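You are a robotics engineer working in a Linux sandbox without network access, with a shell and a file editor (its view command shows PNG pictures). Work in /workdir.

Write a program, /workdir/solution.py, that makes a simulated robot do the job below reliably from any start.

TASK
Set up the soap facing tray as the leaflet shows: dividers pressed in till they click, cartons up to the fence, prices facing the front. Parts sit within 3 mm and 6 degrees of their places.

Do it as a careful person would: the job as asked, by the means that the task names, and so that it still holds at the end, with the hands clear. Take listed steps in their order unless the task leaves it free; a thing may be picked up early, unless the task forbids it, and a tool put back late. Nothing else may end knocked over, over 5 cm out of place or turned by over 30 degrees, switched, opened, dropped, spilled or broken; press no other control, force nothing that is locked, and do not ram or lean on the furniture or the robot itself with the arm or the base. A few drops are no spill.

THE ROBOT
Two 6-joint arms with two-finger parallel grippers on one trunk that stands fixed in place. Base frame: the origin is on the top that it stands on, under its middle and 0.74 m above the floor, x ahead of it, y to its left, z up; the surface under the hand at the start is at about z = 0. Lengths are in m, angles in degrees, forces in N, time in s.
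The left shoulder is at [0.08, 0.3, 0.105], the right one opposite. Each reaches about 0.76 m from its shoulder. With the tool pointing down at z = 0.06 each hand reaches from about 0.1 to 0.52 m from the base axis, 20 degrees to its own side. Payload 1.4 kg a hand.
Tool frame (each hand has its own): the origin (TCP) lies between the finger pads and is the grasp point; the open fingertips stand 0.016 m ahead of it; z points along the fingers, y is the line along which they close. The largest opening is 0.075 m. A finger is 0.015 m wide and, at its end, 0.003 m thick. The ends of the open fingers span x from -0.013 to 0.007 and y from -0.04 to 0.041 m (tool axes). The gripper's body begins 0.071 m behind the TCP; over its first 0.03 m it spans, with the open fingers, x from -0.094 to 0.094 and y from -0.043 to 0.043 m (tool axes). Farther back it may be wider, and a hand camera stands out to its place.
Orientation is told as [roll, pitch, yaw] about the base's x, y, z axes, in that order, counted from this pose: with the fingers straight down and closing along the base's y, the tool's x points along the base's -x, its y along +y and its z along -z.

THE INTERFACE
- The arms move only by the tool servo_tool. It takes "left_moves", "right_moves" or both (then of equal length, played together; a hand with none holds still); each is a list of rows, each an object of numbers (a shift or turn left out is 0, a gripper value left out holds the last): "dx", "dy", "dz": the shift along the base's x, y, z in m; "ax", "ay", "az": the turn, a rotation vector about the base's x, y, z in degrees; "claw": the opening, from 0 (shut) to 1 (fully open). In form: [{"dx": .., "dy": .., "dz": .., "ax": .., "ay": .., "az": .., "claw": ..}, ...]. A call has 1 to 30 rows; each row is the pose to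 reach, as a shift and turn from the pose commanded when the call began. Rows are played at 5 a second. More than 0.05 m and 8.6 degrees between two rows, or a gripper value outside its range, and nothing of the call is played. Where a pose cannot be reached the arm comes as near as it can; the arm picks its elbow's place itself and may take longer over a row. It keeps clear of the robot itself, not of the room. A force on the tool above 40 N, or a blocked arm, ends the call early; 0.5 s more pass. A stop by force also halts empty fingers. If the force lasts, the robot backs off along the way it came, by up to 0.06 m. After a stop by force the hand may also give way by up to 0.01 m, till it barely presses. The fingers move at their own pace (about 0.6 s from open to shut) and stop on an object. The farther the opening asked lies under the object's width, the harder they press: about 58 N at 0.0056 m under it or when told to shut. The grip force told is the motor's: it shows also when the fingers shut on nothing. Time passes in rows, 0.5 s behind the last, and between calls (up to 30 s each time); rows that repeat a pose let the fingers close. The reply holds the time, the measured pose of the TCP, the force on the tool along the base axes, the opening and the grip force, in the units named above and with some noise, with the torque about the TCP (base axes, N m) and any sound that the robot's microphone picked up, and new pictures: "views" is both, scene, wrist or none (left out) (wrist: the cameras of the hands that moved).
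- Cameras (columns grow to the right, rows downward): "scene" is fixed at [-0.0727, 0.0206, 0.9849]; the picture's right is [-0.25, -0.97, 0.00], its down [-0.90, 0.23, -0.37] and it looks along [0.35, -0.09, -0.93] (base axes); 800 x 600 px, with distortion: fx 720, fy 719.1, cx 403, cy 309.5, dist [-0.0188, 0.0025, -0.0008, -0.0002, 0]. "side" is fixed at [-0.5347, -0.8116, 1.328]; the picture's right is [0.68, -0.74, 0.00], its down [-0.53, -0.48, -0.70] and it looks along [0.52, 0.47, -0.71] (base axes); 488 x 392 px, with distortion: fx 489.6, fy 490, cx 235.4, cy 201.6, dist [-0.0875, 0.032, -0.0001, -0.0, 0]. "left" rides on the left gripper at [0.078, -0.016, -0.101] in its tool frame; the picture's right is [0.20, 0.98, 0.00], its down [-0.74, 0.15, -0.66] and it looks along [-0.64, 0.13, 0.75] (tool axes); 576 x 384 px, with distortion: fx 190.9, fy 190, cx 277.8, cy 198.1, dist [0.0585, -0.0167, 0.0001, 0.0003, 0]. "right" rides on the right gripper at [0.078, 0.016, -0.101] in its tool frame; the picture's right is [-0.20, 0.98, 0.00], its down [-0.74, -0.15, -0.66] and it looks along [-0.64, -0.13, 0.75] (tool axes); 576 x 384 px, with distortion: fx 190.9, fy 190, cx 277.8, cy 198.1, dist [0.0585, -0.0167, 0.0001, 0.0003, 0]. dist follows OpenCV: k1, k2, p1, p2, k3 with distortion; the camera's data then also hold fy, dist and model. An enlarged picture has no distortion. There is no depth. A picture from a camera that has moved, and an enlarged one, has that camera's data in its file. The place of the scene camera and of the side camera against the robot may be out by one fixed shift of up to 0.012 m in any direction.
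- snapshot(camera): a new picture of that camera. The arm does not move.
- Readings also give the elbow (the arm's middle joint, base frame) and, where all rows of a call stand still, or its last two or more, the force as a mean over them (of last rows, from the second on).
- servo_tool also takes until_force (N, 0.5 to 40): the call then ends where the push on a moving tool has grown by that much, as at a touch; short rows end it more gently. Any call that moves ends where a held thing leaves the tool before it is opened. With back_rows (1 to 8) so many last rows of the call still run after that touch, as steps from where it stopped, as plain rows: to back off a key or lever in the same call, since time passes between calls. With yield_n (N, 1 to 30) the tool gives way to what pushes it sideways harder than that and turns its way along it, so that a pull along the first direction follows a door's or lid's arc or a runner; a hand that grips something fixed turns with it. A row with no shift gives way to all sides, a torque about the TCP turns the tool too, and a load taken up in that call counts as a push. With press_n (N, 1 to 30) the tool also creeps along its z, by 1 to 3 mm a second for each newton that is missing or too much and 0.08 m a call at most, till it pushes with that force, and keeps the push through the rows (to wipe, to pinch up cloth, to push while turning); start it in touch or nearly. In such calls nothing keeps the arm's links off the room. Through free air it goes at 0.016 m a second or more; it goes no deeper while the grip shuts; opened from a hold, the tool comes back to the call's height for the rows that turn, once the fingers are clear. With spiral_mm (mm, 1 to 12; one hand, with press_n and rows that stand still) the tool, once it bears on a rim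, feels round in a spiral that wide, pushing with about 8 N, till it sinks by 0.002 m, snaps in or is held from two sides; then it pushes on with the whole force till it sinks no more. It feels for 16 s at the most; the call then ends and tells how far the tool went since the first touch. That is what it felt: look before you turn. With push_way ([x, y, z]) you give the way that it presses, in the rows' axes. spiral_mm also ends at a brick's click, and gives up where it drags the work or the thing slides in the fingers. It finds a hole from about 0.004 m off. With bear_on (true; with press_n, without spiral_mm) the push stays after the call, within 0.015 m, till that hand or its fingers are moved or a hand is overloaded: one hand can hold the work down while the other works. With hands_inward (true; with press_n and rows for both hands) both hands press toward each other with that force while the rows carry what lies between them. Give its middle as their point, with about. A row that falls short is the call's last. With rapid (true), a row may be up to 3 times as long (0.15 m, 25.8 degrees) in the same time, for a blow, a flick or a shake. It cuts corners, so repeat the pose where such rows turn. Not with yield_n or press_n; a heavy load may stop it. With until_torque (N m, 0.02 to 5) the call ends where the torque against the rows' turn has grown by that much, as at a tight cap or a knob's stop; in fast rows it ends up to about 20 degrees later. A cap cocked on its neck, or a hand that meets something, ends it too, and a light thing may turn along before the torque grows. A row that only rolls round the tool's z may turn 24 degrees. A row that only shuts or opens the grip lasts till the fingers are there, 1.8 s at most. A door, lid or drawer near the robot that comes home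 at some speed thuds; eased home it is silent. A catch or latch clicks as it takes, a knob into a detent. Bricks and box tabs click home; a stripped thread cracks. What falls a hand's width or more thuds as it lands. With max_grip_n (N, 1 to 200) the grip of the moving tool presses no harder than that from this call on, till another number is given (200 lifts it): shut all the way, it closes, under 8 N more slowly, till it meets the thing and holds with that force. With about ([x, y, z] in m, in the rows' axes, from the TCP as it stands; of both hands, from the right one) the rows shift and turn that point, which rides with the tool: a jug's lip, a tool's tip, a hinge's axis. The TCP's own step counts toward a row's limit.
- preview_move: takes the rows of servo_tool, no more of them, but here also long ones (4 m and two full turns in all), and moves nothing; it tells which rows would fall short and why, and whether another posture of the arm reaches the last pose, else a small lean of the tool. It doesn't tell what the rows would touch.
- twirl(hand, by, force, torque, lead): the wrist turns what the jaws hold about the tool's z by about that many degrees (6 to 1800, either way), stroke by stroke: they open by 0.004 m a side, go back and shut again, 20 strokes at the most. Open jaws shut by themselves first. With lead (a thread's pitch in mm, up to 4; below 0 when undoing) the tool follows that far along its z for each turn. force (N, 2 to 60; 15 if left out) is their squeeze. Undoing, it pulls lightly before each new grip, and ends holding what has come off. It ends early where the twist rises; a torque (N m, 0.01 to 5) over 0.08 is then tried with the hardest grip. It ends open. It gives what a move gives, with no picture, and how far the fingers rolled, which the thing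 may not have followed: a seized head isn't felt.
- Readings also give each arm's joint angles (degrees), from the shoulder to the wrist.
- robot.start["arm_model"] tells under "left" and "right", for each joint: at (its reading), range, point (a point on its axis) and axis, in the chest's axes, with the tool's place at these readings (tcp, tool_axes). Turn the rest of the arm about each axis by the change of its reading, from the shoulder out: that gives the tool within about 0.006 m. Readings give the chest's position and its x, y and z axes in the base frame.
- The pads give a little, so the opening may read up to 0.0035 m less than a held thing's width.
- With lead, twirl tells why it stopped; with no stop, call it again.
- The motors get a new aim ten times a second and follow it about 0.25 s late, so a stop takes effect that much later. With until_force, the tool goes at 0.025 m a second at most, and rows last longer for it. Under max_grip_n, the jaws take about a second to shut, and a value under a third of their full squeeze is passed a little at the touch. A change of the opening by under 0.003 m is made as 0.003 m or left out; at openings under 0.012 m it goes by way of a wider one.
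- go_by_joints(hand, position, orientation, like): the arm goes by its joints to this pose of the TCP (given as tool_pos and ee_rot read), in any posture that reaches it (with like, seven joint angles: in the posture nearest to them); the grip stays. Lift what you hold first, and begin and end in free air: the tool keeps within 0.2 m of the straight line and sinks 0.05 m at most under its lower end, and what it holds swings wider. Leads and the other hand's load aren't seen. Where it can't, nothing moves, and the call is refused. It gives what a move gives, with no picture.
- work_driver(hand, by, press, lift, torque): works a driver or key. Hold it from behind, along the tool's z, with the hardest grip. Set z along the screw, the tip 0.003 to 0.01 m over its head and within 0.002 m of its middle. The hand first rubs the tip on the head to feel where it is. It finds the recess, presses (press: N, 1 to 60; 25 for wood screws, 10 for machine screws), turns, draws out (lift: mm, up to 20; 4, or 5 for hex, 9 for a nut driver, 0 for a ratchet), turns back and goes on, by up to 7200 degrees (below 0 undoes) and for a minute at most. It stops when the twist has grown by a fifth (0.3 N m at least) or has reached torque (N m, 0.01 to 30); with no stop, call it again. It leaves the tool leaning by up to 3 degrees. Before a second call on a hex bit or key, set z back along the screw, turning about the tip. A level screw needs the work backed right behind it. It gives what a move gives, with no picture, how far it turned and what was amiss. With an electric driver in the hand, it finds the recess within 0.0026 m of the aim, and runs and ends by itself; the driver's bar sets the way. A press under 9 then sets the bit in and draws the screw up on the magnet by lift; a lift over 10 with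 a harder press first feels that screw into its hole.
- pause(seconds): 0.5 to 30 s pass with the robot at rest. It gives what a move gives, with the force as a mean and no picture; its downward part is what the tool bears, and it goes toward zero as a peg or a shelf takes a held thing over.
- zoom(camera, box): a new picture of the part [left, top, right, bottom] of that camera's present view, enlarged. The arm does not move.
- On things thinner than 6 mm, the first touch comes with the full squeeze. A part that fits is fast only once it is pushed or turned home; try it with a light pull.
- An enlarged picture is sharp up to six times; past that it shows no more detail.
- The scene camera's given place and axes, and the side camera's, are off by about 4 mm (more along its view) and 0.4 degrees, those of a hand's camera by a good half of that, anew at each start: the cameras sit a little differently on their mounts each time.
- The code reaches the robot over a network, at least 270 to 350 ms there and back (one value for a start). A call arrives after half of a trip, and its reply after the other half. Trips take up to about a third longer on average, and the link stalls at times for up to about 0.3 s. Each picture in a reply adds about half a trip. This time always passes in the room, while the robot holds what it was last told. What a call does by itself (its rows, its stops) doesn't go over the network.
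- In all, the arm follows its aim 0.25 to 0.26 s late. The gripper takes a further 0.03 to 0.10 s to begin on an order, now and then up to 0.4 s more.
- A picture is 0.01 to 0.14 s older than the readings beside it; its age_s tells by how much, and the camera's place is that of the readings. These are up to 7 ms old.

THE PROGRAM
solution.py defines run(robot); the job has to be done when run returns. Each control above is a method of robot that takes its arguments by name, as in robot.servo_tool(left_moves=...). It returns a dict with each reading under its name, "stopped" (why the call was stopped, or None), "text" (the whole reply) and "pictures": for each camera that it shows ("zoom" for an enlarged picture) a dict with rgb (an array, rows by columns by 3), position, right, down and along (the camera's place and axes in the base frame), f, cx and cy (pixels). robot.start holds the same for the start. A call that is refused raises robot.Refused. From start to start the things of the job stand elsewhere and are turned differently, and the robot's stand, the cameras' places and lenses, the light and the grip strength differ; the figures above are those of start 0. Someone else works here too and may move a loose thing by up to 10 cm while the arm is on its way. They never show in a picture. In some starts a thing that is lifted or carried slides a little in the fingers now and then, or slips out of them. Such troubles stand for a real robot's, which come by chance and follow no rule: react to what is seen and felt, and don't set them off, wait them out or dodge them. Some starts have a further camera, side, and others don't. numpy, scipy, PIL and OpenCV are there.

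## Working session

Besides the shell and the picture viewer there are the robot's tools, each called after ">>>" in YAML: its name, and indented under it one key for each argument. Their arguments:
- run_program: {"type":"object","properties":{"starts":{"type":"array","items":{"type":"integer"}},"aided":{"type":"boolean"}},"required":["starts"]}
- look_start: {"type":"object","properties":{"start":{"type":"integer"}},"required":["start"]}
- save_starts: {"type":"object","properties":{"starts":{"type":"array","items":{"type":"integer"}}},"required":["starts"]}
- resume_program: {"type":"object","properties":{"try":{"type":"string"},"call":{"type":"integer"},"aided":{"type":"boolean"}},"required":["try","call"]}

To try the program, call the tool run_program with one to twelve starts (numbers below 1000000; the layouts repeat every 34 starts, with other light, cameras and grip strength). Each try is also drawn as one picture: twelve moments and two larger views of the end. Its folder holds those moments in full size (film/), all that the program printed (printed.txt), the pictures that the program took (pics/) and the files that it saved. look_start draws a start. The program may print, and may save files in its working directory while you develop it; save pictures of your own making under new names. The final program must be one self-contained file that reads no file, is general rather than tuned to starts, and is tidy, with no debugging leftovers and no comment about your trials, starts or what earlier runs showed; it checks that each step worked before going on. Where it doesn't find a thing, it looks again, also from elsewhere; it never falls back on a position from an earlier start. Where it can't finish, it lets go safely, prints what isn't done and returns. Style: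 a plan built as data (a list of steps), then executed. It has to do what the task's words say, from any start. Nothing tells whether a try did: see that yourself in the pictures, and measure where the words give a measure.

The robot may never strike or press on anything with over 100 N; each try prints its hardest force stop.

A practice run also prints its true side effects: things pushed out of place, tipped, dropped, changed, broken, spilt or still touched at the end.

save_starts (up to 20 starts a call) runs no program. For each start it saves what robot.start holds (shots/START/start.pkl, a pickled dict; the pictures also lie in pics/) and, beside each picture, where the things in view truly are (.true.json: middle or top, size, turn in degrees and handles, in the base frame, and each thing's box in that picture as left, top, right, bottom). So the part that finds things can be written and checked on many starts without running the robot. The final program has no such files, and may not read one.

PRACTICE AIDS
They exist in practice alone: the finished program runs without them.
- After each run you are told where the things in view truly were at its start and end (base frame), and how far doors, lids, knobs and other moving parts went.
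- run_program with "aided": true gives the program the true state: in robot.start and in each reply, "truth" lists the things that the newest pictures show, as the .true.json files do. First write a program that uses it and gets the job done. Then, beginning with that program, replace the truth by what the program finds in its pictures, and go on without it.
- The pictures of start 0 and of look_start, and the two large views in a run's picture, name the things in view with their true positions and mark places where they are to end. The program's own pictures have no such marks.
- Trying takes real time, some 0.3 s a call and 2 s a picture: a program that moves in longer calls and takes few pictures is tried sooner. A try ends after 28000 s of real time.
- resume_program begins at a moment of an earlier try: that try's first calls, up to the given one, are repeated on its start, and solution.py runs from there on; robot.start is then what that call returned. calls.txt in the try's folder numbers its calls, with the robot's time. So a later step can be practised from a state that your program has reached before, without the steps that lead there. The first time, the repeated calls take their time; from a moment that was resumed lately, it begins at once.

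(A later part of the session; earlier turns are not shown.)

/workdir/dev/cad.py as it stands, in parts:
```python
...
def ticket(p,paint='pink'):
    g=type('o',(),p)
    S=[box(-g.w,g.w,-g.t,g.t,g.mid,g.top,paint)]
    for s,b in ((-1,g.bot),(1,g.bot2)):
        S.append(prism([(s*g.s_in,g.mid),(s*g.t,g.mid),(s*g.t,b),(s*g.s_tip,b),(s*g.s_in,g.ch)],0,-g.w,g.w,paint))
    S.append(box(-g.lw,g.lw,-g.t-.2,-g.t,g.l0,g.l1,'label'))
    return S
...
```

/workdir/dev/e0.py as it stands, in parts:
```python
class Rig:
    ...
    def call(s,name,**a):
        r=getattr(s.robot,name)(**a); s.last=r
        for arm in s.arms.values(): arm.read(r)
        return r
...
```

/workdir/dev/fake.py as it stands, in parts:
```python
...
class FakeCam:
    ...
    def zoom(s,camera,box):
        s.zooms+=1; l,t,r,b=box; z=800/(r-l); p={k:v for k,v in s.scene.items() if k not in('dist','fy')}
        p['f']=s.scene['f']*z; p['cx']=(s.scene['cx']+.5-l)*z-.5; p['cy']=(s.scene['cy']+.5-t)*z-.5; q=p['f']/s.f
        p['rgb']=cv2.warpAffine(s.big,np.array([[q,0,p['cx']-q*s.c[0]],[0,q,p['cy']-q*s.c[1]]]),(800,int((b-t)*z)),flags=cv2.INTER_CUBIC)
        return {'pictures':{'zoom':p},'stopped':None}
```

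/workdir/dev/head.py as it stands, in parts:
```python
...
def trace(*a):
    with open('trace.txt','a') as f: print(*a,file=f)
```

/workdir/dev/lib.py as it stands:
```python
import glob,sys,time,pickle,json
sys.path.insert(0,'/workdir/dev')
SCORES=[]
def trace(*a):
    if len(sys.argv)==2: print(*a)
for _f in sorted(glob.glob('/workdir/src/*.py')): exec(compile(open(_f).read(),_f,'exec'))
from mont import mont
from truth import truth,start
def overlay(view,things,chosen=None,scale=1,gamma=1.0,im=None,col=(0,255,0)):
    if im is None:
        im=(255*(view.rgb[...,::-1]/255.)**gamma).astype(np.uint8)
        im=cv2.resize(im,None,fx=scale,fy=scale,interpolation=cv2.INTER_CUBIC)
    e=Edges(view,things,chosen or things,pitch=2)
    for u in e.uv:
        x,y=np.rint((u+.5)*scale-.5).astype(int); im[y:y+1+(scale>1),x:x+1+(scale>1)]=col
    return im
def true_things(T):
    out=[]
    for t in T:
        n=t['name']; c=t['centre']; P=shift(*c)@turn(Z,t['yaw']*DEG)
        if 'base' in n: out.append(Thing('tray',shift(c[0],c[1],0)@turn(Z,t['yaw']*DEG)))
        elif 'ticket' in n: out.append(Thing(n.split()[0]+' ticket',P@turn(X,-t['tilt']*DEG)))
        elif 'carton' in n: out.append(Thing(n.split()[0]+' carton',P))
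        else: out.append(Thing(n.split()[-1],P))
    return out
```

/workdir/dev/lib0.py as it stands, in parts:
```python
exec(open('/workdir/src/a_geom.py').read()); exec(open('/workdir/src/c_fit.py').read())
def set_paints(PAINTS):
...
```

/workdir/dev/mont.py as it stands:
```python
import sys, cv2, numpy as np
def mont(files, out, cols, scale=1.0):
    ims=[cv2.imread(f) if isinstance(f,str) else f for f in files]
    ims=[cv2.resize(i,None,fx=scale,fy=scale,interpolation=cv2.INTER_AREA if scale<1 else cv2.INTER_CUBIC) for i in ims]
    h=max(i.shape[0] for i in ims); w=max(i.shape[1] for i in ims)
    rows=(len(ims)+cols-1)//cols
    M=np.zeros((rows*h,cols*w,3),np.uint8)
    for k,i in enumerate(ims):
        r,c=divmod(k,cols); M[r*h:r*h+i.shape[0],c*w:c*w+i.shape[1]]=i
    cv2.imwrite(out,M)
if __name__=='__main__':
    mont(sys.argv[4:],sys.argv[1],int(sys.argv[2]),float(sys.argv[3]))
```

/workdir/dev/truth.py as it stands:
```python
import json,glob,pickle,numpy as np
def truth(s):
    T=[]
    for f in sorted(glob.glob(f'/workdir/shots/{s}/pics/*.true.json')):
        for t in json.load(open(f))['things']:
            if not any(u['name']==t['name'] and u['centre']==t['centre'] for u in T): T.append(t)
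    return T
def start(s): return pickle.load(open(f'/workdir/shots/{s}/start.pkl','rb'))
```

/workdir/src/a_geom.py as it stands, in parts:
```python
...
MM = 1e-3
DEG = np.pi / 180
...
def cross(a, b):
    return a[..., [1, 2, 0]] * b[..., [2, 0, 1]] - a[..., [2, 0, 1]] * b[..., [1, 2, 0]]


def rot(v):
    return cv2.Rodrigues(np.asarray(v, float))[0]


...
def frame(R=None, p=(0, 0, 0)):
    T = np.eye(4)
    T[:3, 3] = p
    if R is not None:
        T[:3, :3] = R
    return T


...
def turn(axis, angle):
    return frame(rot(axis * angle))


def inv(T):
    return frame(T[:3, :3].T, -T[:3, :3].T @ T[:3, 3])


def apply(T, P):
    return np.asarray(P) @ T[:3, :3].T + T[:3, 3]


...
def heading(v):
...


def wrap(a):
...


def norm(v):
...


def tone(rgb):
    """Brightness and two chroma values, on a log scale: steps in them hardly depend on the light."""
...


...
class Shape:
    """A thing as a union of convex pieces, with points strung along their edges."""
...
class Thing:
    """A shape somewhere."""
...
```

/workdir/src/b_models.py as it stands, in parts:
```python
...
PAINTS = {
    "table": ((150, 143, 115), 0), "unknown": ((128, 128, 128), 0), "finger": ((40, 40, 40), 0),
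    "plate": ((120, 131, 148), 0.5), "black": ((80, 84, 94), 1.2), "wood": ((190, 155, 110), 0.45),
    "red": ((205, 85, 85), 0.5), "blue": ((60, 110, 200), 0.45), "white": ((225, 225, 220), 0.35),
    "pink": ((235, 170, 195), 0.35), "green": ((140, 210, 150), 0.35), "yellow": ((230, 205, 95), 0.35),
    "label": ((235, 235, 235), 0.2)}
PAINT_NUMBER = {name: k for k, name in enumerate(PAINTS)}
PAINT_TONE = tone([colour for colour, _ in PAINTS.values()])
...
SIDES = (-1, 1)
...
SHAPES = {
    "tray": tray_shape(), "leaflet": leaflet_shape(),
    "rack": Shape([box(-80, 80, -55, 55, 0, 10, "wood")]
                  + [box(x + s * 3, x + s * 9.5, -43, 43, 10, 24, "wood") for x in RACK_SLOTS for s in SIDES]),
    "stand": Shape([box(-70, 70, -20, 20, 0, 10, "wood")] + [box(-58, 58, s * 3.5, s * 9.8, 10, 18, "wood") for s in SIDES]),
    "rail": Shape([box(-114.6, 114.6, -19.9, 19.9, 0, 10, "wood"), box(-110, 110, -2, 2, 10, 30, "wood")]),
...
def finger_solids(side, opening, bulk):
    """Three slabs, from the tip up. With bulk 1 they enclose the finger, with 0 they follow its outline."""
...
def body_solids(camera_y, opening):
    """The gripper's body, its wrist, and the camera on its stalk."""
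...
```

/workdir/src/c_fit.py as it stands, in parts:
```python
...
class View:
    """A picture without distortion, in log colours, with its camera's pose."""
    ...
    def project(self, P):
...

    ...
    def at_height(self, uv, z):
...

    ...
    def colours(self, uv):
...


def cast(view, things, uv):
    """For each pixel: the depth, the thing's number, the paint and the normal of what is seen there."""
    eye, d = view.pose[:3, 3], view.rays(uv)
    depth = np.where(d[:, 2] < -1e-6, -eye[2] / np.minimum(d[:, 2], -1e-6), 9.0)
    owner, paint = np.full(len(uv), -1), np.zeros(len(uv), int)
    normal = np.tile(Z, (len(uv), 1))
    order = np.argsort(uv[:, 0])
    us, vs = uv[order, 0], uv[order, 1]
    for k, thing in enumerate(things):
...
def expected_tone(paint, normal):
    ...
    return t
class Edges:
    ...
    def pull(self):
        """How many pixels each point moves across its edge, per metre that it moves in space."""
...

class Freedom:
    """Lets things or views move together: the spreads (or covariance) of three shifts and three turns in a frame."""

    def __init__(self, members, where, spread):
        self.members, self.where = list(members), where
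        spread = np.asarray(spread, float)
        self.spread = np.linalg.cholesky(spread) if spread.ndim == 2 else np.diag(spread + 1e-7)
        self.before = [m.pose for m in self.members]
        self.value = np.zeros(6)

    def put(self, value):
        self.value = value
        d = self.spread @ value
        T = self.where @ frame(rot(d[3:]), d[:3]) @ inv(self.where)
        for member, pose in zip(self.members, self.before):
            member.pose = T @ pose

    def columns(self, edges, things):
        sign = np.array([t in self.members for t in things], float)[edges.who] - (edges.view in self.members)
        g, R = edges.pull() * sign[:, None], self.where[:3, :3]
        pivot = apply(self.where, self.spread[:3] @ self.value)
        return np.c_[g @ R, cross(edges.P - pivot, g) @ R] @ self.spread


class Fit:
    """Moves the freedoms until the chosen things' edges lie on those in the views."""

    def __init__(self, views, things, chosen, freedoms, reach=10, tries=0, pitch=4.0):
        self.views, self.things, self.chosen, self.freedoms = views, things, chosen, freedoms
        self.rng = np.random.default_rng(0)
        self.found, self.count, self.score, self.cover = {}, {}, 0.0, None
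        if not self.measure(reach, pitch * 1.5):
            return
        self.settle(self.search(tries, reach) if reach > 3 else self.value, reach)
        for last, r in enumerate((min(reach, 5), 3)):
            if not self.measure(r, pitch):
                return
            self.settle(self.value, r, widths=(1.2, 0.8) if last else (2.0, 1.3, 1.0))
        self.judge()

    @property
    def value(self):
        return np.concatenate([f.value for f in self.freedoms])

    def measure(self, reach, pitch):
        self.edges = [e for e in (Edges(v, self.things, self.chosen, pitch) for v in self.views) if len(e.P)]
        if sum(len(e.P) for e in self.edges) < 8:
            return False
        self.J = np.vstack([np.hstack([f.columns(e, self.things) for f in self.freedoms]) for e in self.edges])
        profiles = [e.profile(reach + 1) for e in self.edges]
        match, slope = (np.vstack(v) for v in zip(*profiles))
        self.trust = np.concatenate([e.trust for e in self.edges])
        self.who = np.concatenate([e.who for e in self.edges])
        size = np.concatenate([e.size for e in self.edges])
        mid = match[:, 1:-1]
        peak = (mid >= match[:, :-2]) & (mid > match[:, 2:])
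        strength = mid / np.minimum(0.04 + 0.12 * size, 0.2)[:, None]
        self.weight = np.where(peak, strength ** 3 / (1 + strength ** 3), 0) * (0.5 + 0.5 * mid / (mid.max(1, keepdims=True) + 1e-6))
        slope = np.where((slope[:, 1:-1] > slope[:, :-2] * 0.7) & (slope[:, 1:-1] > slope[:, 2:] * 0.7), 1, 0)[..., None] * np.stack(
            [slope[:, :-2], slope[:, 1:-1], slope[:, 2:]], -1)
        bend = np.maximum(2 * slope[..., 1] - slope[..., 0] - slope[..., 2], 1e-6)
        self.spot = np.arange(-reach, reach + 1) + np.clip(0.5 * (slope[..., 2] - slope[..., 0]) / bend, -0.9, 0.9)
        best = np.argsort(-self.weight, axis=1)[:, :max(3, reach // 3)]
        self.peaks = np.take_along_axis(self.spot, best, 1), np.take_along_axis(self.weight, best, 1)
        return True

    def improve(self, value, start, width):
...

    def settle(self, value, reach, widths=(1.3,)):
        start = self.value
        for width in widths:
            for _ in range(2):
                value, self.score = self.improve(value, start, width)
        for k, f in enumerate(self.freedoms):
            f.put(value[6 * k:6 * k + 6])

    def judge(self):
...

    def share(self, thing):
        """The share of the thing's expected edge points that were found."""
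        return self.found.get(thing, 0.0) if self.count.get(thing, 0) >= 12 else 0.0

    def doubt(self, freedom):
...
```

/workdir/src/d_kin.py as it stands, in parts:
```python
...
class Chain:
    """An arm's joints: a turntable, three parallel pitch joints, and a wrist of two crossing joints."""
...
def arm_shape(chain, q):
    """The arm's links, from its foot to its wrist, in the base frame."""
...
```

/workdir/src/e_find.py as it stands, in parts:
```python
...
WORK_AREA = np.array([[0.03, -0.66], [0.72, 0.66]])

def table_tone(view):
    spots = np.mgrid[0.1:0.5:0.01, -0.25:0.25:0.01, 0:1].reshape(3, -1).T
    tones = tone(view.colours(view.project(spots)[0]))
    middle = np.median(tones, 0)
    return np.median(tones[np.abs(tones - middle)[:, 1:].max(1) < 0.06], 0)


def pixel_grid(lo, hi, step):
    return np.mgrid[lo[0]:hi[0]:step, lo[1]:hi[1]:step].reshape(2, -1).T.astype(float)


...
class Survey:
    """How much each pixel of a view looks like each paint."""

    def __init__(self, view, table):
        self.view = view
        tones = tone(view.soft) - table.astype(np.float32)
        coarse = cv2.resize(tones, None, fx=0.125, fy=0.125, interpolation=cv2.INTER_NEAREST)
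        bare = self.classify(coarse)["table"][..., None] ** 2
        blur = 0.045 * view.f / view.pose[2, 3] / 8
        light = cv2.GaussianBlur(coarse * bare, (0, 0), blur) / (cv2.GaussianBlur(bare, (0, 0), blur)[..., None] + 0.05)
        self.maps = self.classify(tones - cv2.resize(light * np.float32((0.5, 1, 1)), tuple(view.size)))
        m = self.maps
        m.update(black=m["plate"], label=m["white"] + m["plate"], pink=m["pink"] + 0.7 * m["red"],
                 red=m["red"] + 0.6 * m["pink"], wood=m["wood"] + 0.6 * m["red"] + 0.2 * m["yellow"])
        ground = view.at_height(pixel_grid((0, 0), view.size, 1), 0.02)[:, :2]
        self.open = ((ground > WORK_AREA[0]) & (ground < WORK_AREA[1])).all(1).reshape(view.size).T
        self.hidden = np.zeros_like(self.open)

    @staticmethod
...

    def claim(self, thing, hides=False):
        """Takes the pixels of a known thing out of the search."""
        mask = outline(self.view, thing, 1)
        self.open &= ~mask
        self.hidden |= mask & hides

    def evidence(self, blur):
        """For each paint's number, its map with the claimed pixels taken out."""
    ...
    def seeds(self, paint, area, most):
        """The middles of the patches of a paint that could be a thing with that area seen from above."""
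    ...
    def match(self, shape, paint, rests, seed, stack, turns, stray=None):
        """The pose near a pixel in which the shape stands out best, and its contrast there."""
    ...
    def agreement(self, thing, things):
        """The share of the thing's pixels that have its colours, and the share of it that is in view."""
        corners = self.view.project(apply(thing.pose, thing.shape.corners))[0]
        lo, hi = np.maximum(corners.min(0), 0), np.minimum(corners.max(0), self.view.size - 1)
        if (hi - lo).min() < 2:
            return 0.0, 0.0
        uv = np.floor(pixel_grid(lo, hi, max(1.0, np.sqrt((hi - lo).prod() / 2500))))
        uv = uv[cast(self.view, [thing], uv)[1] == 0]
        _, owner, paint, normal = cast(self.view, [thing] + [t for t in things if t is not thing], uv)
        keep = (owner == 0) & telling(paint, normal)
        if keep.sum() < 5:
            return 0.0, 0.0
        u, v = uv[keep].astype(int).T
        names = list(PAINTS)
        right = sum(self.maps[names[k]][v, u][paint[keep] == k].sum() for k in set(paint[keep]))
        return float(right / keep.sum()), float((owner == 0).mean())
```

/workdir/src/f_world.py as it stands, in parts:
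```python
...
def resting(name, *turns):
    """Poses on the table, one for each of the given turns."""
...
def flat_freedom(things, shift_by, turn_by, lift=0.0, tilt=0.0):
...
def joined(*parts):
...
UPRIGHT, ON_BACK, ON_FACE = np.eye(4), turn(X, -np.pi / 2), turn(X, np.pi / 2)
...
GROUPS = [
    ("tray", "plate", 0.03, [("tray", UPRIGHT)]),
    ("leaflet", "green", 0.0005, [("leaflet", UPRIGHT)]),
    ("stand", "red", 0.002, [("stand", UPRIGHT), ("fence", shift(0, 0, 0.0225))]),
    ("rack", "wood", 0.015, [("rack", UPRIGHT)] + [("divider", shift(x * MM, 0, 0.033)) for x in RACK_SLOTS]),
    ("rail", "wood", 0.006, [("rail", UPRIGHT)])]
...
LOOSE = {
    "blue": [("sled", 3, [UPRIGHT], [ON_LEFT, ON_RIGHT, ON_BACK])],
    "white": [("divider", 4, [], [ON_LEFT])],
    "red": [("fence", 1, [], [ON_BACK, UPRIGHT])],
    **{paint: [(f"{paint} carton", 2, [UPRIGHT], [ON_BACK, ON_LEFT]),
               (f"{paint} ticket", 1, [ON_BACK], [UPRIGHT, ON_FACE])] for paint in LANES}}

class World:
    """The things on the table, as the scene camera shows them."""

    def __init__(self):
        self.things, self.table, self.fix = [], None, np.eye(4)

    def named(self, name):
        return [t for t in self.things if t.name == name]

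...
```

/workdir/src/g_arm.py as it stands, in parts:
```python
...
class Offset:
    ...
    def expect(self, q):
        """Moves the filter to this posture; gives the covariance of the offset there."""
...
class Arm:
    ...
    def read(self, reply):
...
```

View /workdir/v/a.png

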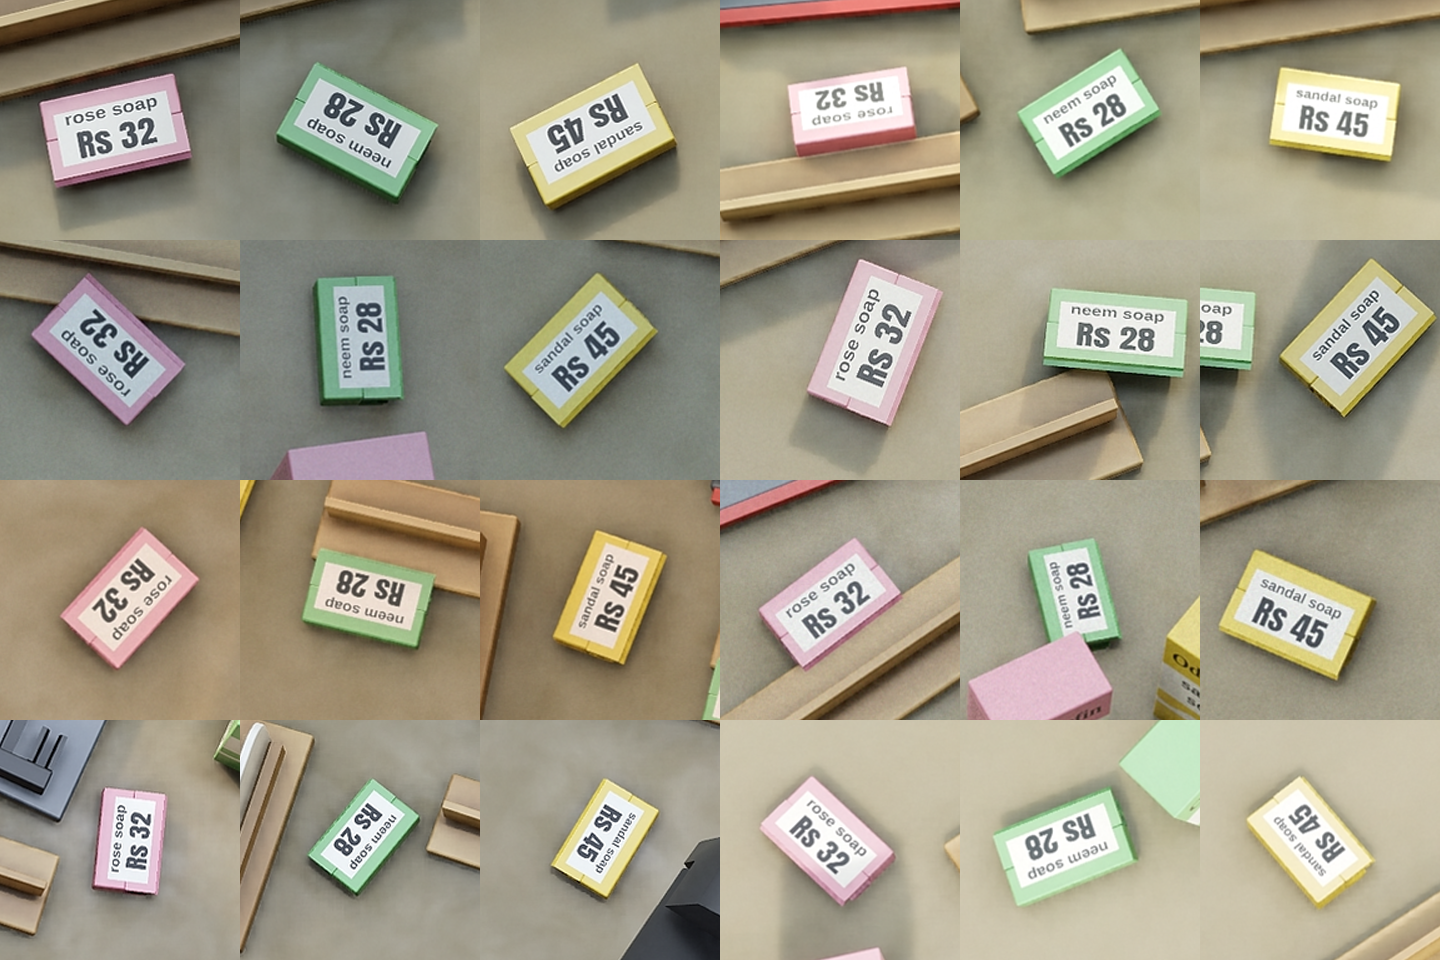

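```bash
cd /workdir; python - <<'E'
import re
p='src/c_fit.py'; s=open(p).read()
a=s.index('class Freedom:'); b=s.index('    @property\n    def value(self):')
s=s[:a]+'''class Freedom:
    """Lets things or views move together: the spreads (or covariance) of three shifts and three turns in a frame."""

    def __init__(self, members, where, spread):
        self.members, self.where = list(members), where
        spread = np.asarray(spread, float)
        self.spread = np.linalg.cholesky(spread + 1e-13 * np.eye(6)) if spread.ndim == 2 else np.diag(spread + 1e-7)
        self.value = np.zeros(6)

    @property
    def change(self):
        return self.spread @ self.value

    def motion(self):
        return self.where @ frame(rot(self.change[3:]), self.change[:3]) @ inv(self.where)

    def columns(self, edges, things):
        sign = np.array([t in self.members for t in things], float)[edges.who] - (edges.view in self.members)
        g, R = edges.pull() * sign[:, None], self.where[:3, :3]
        return np.c_[g @ R, cross(edges.P - apply(self.where, self.change[:3]), g) @ R] @ self.spread


class Fit:
    """Moves the freedoms (inner ones first) until the chosen things' edges lie on those in the views."""

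    def __init__(self, views, things, chosen, freedoms, tries=0, pitch=4.0, reach=None):
        self.views, self.things, self.chosen, self.freedoms = views, things, chosen, freedoms
        self.before = {member: member.pose for f in freedoms for member in f.members}
        self.rng = np.random.default_rng(0)
        self.found, self.count, self.score, self.cover = {}, {}, 0.0, np.eye(6 * len(freedoms))
        if not self.expect(pitch * 1.5):
            return
        reach = reach or int(np.clip(2.6 * np.percentile(np.linalg.norm(self.J, axis=1), 85) + 1, 4, 45))
        self.measure(reach)
        self.settle(self.search(tries, reach))
        for last, r in enumerate((min(reach, 5), 3)):
            if not self.expect(pitch):
                return
            self.measure(r)
            self.settle(self.value, widths=(1.2, 0.8) if last else (2.0, 1.3, 1.0))
        self.judge()

'''+s[b:]
s=s.replace('''    def measure(self, reach, pitch):
        self.edges''','''    def expect(self, pitch):
        """Lists the edge points that should show; tells whether there are enough."""
        self.edges''')
s=s.replace('''for e in self.edges])
        profiles = [''','''for e in self.edges])
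        return True

    def measure(self, reach):
        """Finds the likeliest steps within so many pixels of each edge point."""
        profiles = [''')
s=s.replace('''np.take_along_axis(self.weight, best, 1)
        return True
''','''np.take_along_axis(self.weight, best, 1)
''')
s=s.replace("def settle(self, value, reach, widths=(1.3,)):","def settle(self, value, widths=(1.3,)):")
s=s.replace('''        for k, f in enumerate(self.freedoms):
            f.put(value[6 * k:6 * k + 6])
''','''        self.undo()
        for k, f in enumerate(self.freedoms):
            f.value = value[6 * k:6 * k + 6]
            for member in f.members:
                member.pose = f.motion() @ member.pose

    def undo(self):
        for member, pose in self.before.items():
            member.pose = pose
''')
s=s.replace('''    def share(self, thing):
        """The share of the thing's expected edge points that were found."""
        return self.found.get(thing, 0.0) if self.count.get(thing, 0) >= 12 else 0.0
''','''    def share(self, *things):
        """The share of the things' expected edge points that were found."""
        count = sum(self.count.get(t, 0) for t in things)
        return sum(self.found[t] * self.count[t] for t in things if t in self.count) / count if count >= 12 else 0.0
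''')
s=s.replace('''def cast(view, things, uv):''','''class Camera:
    """Takes pictures and enlarged parts of them. `locate` tells the camera's true pose, given a picture or none."""

    def __init__(self, call, name, picture, locate):
        self.call, self.name, self.locate = call, name, locate
        self.whole, self.bend, self.kept = View(picture), picture["dist"][:2] if "dist" in picture else (0, 0), []

    def view(self, picture):
        view = View(picture)
        view.pose = self.locate(view)
        return view

    def shot(self):
        self.kept = []
        return self.view(self.call("snapshot", camera=self.name)["pictures"][self.name])

    def close_up(self, points, most=3.5, anew=False):
        """An enlarged picture that shows the points, as far as the camera does. Earlier ones serve until the next shot."""
        whole = self.whole
        whole.pose = self.locate(None)
        uv, ahead = whole.project(points)
        r2 = np.minimum((((uv - whole.c) / whole.f) ** 2).sum(1, keepdims=True), 3)
        uv = np.clip(whole.c + (uv - whole.c) * (1 + self.bend[0] * r2 + self.bend[1] * r2 ** 2), 0, whole.size - 1)
        lo, hi = uv.min(0), uv.max(0)
        size = np.rint(whole.size * np.clip(((hi - lo + 30) / whole.size).max(), 1 / most, 1))
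        self.kept = [] if anew else self.kept
        for corner, span, view in self.kept:
            if span[0] < 1.3 * size[0] and (corner <= np.maximum(lo - 10, 0)).all() and (corner + span >= np.minimum(hi + 10, whole.size)).all():
                view.pose = whole.pose
                return view
        corner = np.clip(np.rint((lo + hi - size) / 2), 0, whole.size - size)
        reply = self.call("zoom", camera=self.name, box=[int(v) for v in (*corner, *(corner + size))])
        self.kept.append((corner, size, self.view(reply["pictures"]["zoom"])))
        return self.kept[-1][2]


def cast(view, things, uv):''')
open(p,'w').write(s)

p='src/a_geom.py'; s=open(p).read()
s=s.replace('''    @property
    def place(self):
        return self.pose[:3, 3]
''','''    @property
    def place(self):
        return self.pose[:3, 3]

    @property
    def kind(self):
        return self.name.split()[-1]

    @property
    def corners(self):
        return apply(self.pose, self.shape.corners)


def corners_of(things):
    return np.vstack([t.corners for t in things])
''')
open(p,'w').write(s)

p='src/e_find.py'; s=open(p).read()
a=s.index('def table_tone'); b=s.index('def pixel_grid')
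s=s[:a]+s[b:]
s=s.replace('''    def __init__(self, view, table):
        self.view = view
        tones = tone(view.soft) - table.astype(np.float32)
        coarse''','''    def __init__(self, view, known):
        self.view = view
        ground = view.at_height(pixel_grid((0, 0), view.size, 1), 0.02)[:, :2].reshape(*view.size, 2).swapaxes(0, 1)
        self.open = ((ground > WORK_AREA[0]) & (ground < WORK_AREA[1])).all(2) & view.rgb.any(2)
        self.hidden = ~view.rgb.any(2)
        for thing in known:
            self.claim(thing)
        tones = tone(view.soft)
        middle = tones[self.open & (ground[..., 0] < 0.55) & (np.abs(ground[..., 1]) < 0.35 + abs(view.pose[1, 3]))][::7]
        for _ in range(2):
            middle = middle[np.abs(middle - np.median(middle, 0))[:, 1:].max(1) < 0.08]
        tones -= np.median(middle, 0)
        coarse''')
s=s.replace('''        ground = view.at_height(pixel_grid((0, 0), view.size, 1), 0.02)[:, :2]
        self.open = ((ground > WORK_AREA[0]) & (ground < WORK_AREA[1])).all(1).reshape(view.size).T
        self.hidden = np.zeros_like(self.open)
''','')
s=s.replace('''    def claim(self, thing, hides=False):''','''    def claim(self, thing):''').replace("self.hidden |= mask & hides","self.hidden |= mask")
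s=s.replace("self.view.project(apply(thing.pose, thing.shape.corners))[0]","self.view.project(thing.corners)[0]")
open(p,'w').write(s)

p='src/f_world.py'; s=open(p).read()
a=s.index('class World:')
s=s[:a]+'''def price_is_low(view, ticket):
    """Whether the heavy print of the price lies in the lower half of the ticket's label."""
    spots = np.mgrid[-11:11.1:0.5, -5.4:-5:1, 1:6.1:0.5].reshape(3, -1).T * MM
    upper, lower = (view.colours(view.project(apply(ticket.pose, spots * (1, 1, s)))[0]).mean() for s in (1, -1))
    return lower < upper


class World:
    """The things on the table, as the cameras show them."""

    def __init__(self):
        self.things = []

    def named(self, name):
        return [t for t in self.things if t.name == name]

    def inspect(self, camera, things, blockers, doubt=1.0):
        """Fits things that move as one to an enlarged picture; gives the share of their edges that it shows."""
        view, first = camera.close_up(corners_of(things)), things[0]
        around = [t for t in self.things if t not in things] + blockers
        fit = Fit([view], around + things, things, [flat_freedom(things, 0.003 * doubt, TURN_DOUBT.get(first.kind, 0.1) * doubt)], 8)
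        if first.kind == "ticket" and first.pose[2, 1] < -0.7 and not price_is_low(view, first):
            first.pose = first.pose @ turn(Y, np.pi)
        return fit.share(*things)

    def find_group(self, camera, survey, blockers, name, paint, area, members):
        shape, stack, found = joined(*members), survey.evidence(1.0), []
        turns = np.arange(-np.pi, 0, 6 * DEG)
        if name == "leaflet":
            turns, shape.middle = np.arange(-120, -59, 4) * DEG, np.array([0.106, 0.016, 0.033])
        for seed in survey.seeds(paint, area, 14 if name == "leaflet" else 6):
            pose, agree = survey.match(shape, paint, [UPRIGHT], seed, stack, turns, 0.02 if name == "leaflet" else None)
            for flip in ((0, np.pi) if name == "tray" else (0,)) if agree > 0.15 else ():
                things, share = [Thing(n, pose @ turn(Z, flip) @ T) for n, T in members], 0
                if name != "leaflet":
                    fit = Fit([survey.view], self.things + things + blockers, things, [flat_freedom(things, 0.005, 0.04)], 8)
                    share = max(fit.share(t) for t in things[:2])
                found.append((agree + 0.7 * share, len(found), agree, things))
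        found = sorted(found, reverse=True)[:3]
        trace(name, np.round([f[0] for f in found], 2))  #DBG
        if name != "leaflet":
            found = [(agree + self.inspect(camera, things, blockers), k, agree, things)
                     for score, k, agree, things in found if score > max(0.4, found[0][0] - 0.3)]
        trace(name, np.round([f[0] for f in found], 2))  #DBG
        SCORES.append((name, sorted([f[0] for f in found])[::-1][:1]))  #DBG
        if found and max(found)[0] > (0.4 if name == "leaflet" else 0.7):
            self.things += max(found)[3]
            for thing in max(found)[3]:
                survey.claim(thing)

    def find_loose(self, camera, survey, blockers, paint, kinds, fallen):
        """Adds the best match of a missing part in that paint; tells whether there was one."""
        stack, found = survey.evidence(0.6), []
        for seed in survey.seeds(paint, 0.001, 8):
            for name, usual, other in kinds:
                for rest in resting(name, *usual, *other * fallen):
                    for half in (0, np.pi) if name == "sled" else (0,):
                        turns = half + np.arange(0, np.pi, (4 if name == "fence" else 12) * DEG)
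                        pose, agree = survey.match(SHAPES[name], paint, [rest], seed, stack, turns)
                        if agree > 0.15:
                            thing = Thing(name, pose)
                            fit = Fit([survey.view], self.things + [thing] + blockers, [thing], [flat_freedom([thing], 0.003, 0.1)], 6)
                            found.append((agree + 0.7 * fit.share(thing), len(found), agree, thing))
        found = sorted(found, reverse=True)[:4]
        trace(paint, [(f[3].kind, round(f[0], 2)) for f in found])  #DBG
        found = [(0.6 * agree + self.inspect(camera, [thing], blockers), k, agree, thing)
                 for score, k, agree, thing in found if score > max(0.4, found[0][0] - 0.3)]
        trace('   ', [(f[3].kind, round(f[0], 2), round(f[2], 2)) for f in found])  #DBG
        if not found or max(found)[0] < 0.75:
            return False
        SCORES.append((max(found)[3].name, [max(found)[0]]))  #DBG
        self.things.append(max(found)[3])
        survey.claim(self.things[-1])
        return True

    def missing(self, paint):
        return [(name, usual, other) for name, count, usual, other in LOOSE[paint] if len(self.named(name)) < count]

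    def search(self, camera, view, blockers, fallen=False):
        """Looks in a camera's view for whatever has no known place."""
        survey = Survey(view, blockers + self.things)
        for group in GROUPS:
            if not self.named(group[0]):
                self.find_group(camera, survey, blockers, *group)
        for paint in LOOSE:
            while self.missing(paint) and self.find_loose(camera, survey, blockers, paint, self.missing(paint), fallen):
                pass
        return survey
'''
s=s.replace('''

def price_is_low''','''TURN_DOUBT = {"tray": 0.02, "stand": 0.02, "rail": 0.02, "rack": 0.03, "fence": 0.03, "sled": 0.05, "divider": 0.05}


def price_is_low''')
open(p,'w').write(s)
E
cat > dev/t_find.py <<'E'
from fake import *
def blockers(c):
    B=[]
    for h,cy in (('left',-16),('right',16)):
        ch=Chain(c.start,h); q,T=c.D[h]
        B+=[Thing('arm',np.eye(4),arm_shape(ch,q)),Thing('hand',T,Shape(body_solids(cy,.075)+[s for k in SIDES for s in finger_solids(k,.075,1)]))]
    return B
out=[]
for s in map(int,sys.argv[1:]):
    c=FakeCam(s); given=View(c.scene).given
    cam=Camera(lambda n,**a:getattr(c,n)(**a),'scene',c.scene,lambda v:given)
    v=cam.shot(); B=blockers(c); W=World(); t0=time.time(); S=W.search(cam,v,B); dt=time.time()-t0
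    T=true_things(truth(s)); off=np.median([min((u.place-t.place for u in W.named(t.name)),key=norm) for t in T if W.named(t.name)],0)
    msg=''
    for t in T:
        k=[u for u in W.named(t.name) if norm(u.place-off-t.place)<.014]
        if not k: msg+=f' MISS {t.name}({S.agreement(t,B)[1]:.1f})'
        else:
            a=wrap(heading(k[0].pose[:,0])-heading(t.pose[:,0]))/DEG
            if t.kind not in('sled','tray','ticket'): a=(a+90)%180-90
            if abs(a)>3: msg+=f' YAW {t.name} {a:.0f}'
    for u in W.things:
        if u.name not in('divider','rack','rail','stand','leaflet') and not [t for t in T if t.name==u.name and norm(u.place-off-t.place)<.014]: msg+=f' FALSE {u.name}'
    msg+=''.join(' no '+g[0] for g in GROUPS if not W.named(g[0]))
    print(s,f'{dt:.0f}s',c.zooms,msg,flush=True)
    im=overlay(v,W.things+B,W.things); im[~S.open]=im[~S.open]*.75; out.append(im)
mont(out[:6],'/workdir/v/a.png',min(3,len(out)),1 if len(out)==1 else .66)
for n in sorted({n for n,_ in SCORES}): print(n,np.round(sorted(s[0] for m,s in SCORES if m==n and s)[:4],2),end='; ')
print()
E
cd dev; export OMP_NUM_THREADS=1 OPENBLAS_NUM_THREADS=1; (python t_find.py 0 1 2 3 4 5 6 > ../v/f1.txt 2>&1 &  python t_find.py 7 8 10 13 15 25 33 > ../v/f2.txt 2>&1; wait); cat ../v/f1.txt ../v/f2.txt
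```

```text
0 15s 12 
1 19s 9 
2 12s 11 
3 12s 10 
4 13s 13 
5 13s 11  MISS sled(1.0)
6 14s 10 
green carton [1.02 1.04 1.04 1.05]; green ticket [1.13 1.15 1.17 1.23]; leaflet [0.74 0.8  0.81 0.82]; pink carton [1.   1.05 1.06 1.09]; pink ticket [0.76 0.99 1.13 1.24]; rack [1.03 1.17 1.21 1.35]; rail [1.04 1.16 1.2  1.33]; sled [1.24 1.33 1.38 1.38]; stand [1.51 1.62 1.63 1.65]; tray [1.26 1.27 1.44 1.74]; yellow carton [0.9  1.06 1.1  1.12]; yellow ticket [1.09 1.09 1.21 1.22]; 
7 16s 10 
8 12s 10  MISS yellow ticket(1.0)
10 14s 10 
13 17s 14 
15 13s 12 
25 13s 11 
33 11s 13  MISS yellow ticket(1.0) MISS yellow carton(1.0) MISS yellow carton(1.0)
green carton [0.84 0.88 0.93 0.93]; green ticket [0.8  1.25 1.25 1.3 ]; leaflet [0.78 0.8  0.81 0.84]; pink carton [1.   1.01 1.08 1.11]; pink ticket [1.12 1.14 1.27 1.28]; rack [0.89 1.04 1.19 1.32]; rail [0.83 0.83 1.12 1.18]; sled [1.25 1.32 1.33 1.34]; stand [1.1  1.61 1.63 1.66]; tray [1.31 1.34 1.5  1.56]; yellow carton [0.93 1.08 1.11 1.22]; yellow ticket [1.04 1.08 1.13 1.14]; 
```

```bash
cd /workdir/dev; export OMP_NUM_THREADS=1 OPENBLAS_NUM_THREADS=1; python t_find.py 33 | grep -A1 yellow | head; python t_find.py 8 | grep -A1 yellow | head; python - <<'E'
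from fake import *
ims=[]
for s in (33,8):
    c=FakeCam(s); v=View(c.scene); S=Survey(v,[]); T=true_things(truth(s)); t=tone(v.soft); 
    g=v.project(np.array([[.12,.1,0],[.45,-.35,0],[.3,-.33,0]]))[0].astype(int); tb=np.median(t[g[:,1],g[:,0]],0); print('table',tb,v.rgb[g[:,1],g[:,0]])
    for th in T:
        if 'yellow' in th.name:
            p=apply(th.pose,[0,0,.036] if th.kind=='carton' else [0,-.005,.013]); u=v.project(p)[0]
            z=c.zoom('scene',[u[0]-100,u[1]-75,u[0]+100,u[1]+75])['pictures']['zoom']; ims.append(z['rgb'][180:420,280:520,::-1])
            m=np.dstack([S.maps[k] for k in('white','yellow','wood')]); u=u.astype(int); ims.append(cv2.resize((np.clip(m[u[1]-30:u[1]+30,u[0]-30:u[0]+30],0,1)*255).astype(np.uint8),(240,240),interpolation=0))
            if th.kind=='carton': print(v.rgb[u[1],u[0]],t[u[1],u[0]]-tb)
mont(ims,'/workdir/v/a.png',6,1)
E
```

```text
yellow [('carton', 0.74), ('carton', 0.6), ('carton', 0.53), ('carton', 0.43)]
    [('carton', 0.65, 0.64), ('carton', 0.39, 0.54), ('carton', 0.35, 0.29)]
33 9s 13  MISS yellow ticket(1.0) MISS yellow carton(1.0) MISS yellow carton(1.0)
green carton [0.88 0.97]; green ticket [1.31]; leaflet [0.8]; pink carton [1.01 1.21]; pink ticket [1.28]; rack [1.43]; rail [1.26]; sled [1.25 1.45 1.46]; stand [1.1]; tray [1.79]; 
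yellow [('carton', 1.34), ('carton', 1.18), ('carton', 0.97), ('carton', 0.97)]
    [('carton', 1.31, 0.78), ('carton', 1.33, 0.77)]
yellow [('carton', 1.34), ('carton', 0.97), ('carton', 0.97), ('carton', 0.93)]
    [('carton', 1.31, 0.78)]
yellow [('ticket', 0.41)]
    [('ticket', 0.28, 0.26)]
8 9s 10  MISS yellow ticket(1.0)
green carton [1.12 1.18]; green ticket [1.3]; leaflet [0.9]; pink carton [1.19 1.41]; pink ticket [1.27]; rack [1.43]; rail [0.83]; sled [1.43 1.46 1.48]; stand [1.71]; tray [1.75]; yellow carton [1.31 1.33]; 
table [5.298626   0.0416753  0.16210791] [[196 188 162]
 [196 187 165]
 [197 189 164]]
[245 235 187] [ 0.17643547 -0.00079222  0.08954087]
[241 233 194] [ 0.18324661 -0.00678635  0.04076871]
table [5.184426   0.03638484 0.163715  ] [[182 176 157]
 [173 167 144]
 [172 166 143]]
[232 222 165] [0.22622252 0.00954918 0.15439534]
[230 219 150] [0.18320751 0.0136147  0.23766065]
```

View /workdir/v/a.png

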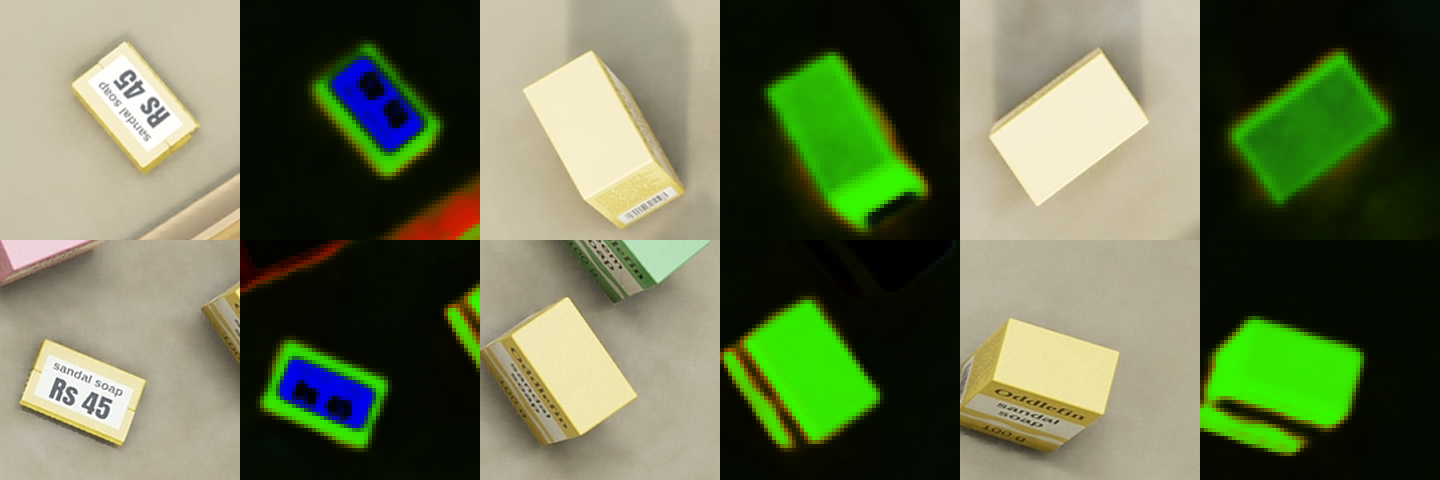

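```bash
cd /workdir/dev; export OMP_NUM_THREADS=1 OPENBLAS_NUM_THREADS=1; cat > t_tones.py <<'E'
from fake import *
exec(open('t_find.py').read().split('out=[]')[0].split('\n',1)[1])
R={}
for s in map(int,sys.argv[1:]):
    c=FakeCam(s); given=View(c.scene).given
    cam=Camera(lambda n,**a:getattr(c,n)(**a),'scene',c.scene,lambda v:given)
    v=cam.shot(); B=blockers(c); W=World(); S=W.search(cam,v,B)
    pickle.dump([(t.name,t.pose) for t in W.things],open(f'/workdir/parked/w{s}.pkl','wb'))
    if s==8:
        t=[t for t in true_things(truth(s)) if t.name=='yellow ticket'][0]; u=v.project(t.place)[0]; print(u,S.seeds('yellow',.001,8),S.open[int(u[1]),int(u[0])],S.hidden[int(u[1]),int(u[0])])
        cv2.imwrite('/workdir/v/b.png',np.where(S.open[...,None],overlay(v,W.things+B,W.things),overlay(v,W.things+B,W.things)//2))
    for _,_,z in cam.kept:
        uv=pixel_grid((3,3),z.size-3,3); d,o,p,n=cast(z,W.things+B,uv); t=tone(z.colours(uv)); tb=np.median(t[o<0],0)
        for k in set(p):
            for lab,m in (('top',n[:,2]>.9),('side',n[:,2]<.1)):
                m=m&(p==k)
                if m.sum()>60: R.setdefault((list(PAINTS)[k],lab),[]).append(np.median(t[m],0)-tb)
pickle.dump(R,open(f'/workdir/v/tones{sys.argv[1]}.pkl','wb'))
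E
(python t_tones.py 0 1 2 3 4 5 6 &  python t_tones.py 7 8 10 13 15 25 33; wait); python - <<'E'
from lib import *
np.set_printoptions(precision=2,suppress=True)
A,B=(pickle.load(open(f'/workdir/v/tones{k}.pkl','rb')) for k in (0,7))
for k in sorted(set(A)|set(B)):
    v=np.array(A.get(k,[])+B.get(k,[])); n=np.array([PAINT_NUMBER[k[0]]]); print(k,len(v),np.percentile(v,10,0),np.median(v,0),np.percentile(v,90,0),'now',expected_tone(n,np.array([Z*(k[1]=='top')]))[0]-PAINT_TONE[0])
E
```

```text
[497.82029271 401.81935959] [[197. 107.]
 [746. 585.]
 [728. 599.]
 [766. 274.]
 [742. 479.]
 [686. 564.]
 [769. 499.]
 [773. 482.]] True False
('black', 'side') 96 [-1.6  -0.11 -0.29] [-1.35 -0.09 -0.25] [-0.88 -0.05 -0.21] now [-1.59 -0.09 -0.36]
('black', 'top') 103 [-0.42 -0.12 -0.28] [-0.32 -0.1  -0.25] [-0.25 -0.09 -0.22] now [-0.39 -0.09 -0.36]
('blue', 'side') 65 [-1.   -0.6  -1.18] [-0.77 -0.43 -0.91] [-0.53 -0.28 -0.65] now [-0.62 -0.59 -1.09]
('blue', 'top') 70 [-0.22 -0.56 -0.92] [-0.12 -0.45 -0.79] [-0.02 -0.38 -0.68] now [-0.17 -0.59 -1.09]
('green', 'side') 59 [-0.47 -0.33  0.11] [-0.35 -0.26  0.16] [-0.11 -0.2   0.22] now [-0.17 -0.45 -0.1 ]
('green', 'top') 75 [ 0.13 -0.31 -0.08] [ 0.18 -0.27 -0.06] [ 0.31 -0.2  -0.04] now [ 0.18 -0.45 -0.1 ]
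('label', 'top') 71 [ 0.32 -0.06 -0.2 ] [ 0.41 -0.05 -0.16] [ 0.47 -0.03 -0.12] now [ 0.5  -0.05 -0.23]
('pink', 'side') 67 [-0.41  0.25 -0.05] [-0.23  0.31  0.03] [-0.04  0.39  0.12] now [-0.01  0.28 -0.21]
('pink', 'top') 84 [ 0.25  0.09 -0.18] [ 0.31  0.13 -0.13] [ 0.4   0.18 -0.11] now [ 0.34  0.28 -0.21]
('plate', 'side') 13 [-0.76 -0.11 -0.27] [-0.61 -0.07 -0.17] [-0.15 -0.03 -0.1 ] now [-0.52 -0.13 -0.39]
('plate', 'top') 110 [-0.11 -0.12 -0.29] [-0.01 -0.11 -0.26] [ 0.06 -0.09 -0.22] now [-0.02 -0.13 -0.39]
('red', 'side') 85 [-1.17  0.6   0.38] [-0.99  0.86  0.51] [-0.78  1.06  0.61] now [-0.64  0.8   0.19]
('red', 'top') 102 [-0.15  0.43  0.09] [-0.06  0.54  0.15] [0.02 0.65 0.22] now [-0.14  0.8   0.19]
('table', 'top') 156 [0. 0. 0.] [0. 0. 0.] [0. 0. 0.] now [0. 0. 0.]
('unknown', 'side') 93 [-0.37 -0.04 -0.1 ] [-0.1   0.    0.01] [0.07 0.03 0.07] now [-0.05 -0.05 -0.23]
('unknown', 'top') 30 [-0.59 -0.07 -0.22] [-0.14 -0.02 -0.03] [-0.02  0.    0.01] now [-0.05 -0.05 -0.23]
('white', 'side') 42 [-0.21 -0.01 -0.08] [-0.09  0.02 -0.01] [0.18 0.04 0.02] now [ 0.1  -0.05 -0.21]
('white', 'top') 38 [ 0.32 -0.06 -0.2 ] [ 0.41 -0.04 -0.15] [ 0.46 -0.03 -0.13] now [ 0.45 -0.05 -0.21]
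('wood', 'side') 104 [-1.01  0.15  0.29] [-0.77  0.22  0.43] [-0.42  0.26  0.51] now [-0.37  0.16  0.2 ]
('wood', 'top') 117 [-0.19  0.07  0.09] [-0.02  0.1   0.13] [0.05 0.12 0.2 ] now [0.08 0.16 0.2 ]
('yellow', 'side') 54 [-0.56  0.07  0.46] [-0.32  0.12  0.76] [-0.18  0.16  0.86] now [-0.16  0.07  0.57]
('yellow', 'top') 83 [ 0.17 -0.    0.18] [0.23 0.01 0.32] [0.31 0.03 0.43] now [0.19 0.07 0.57]
```

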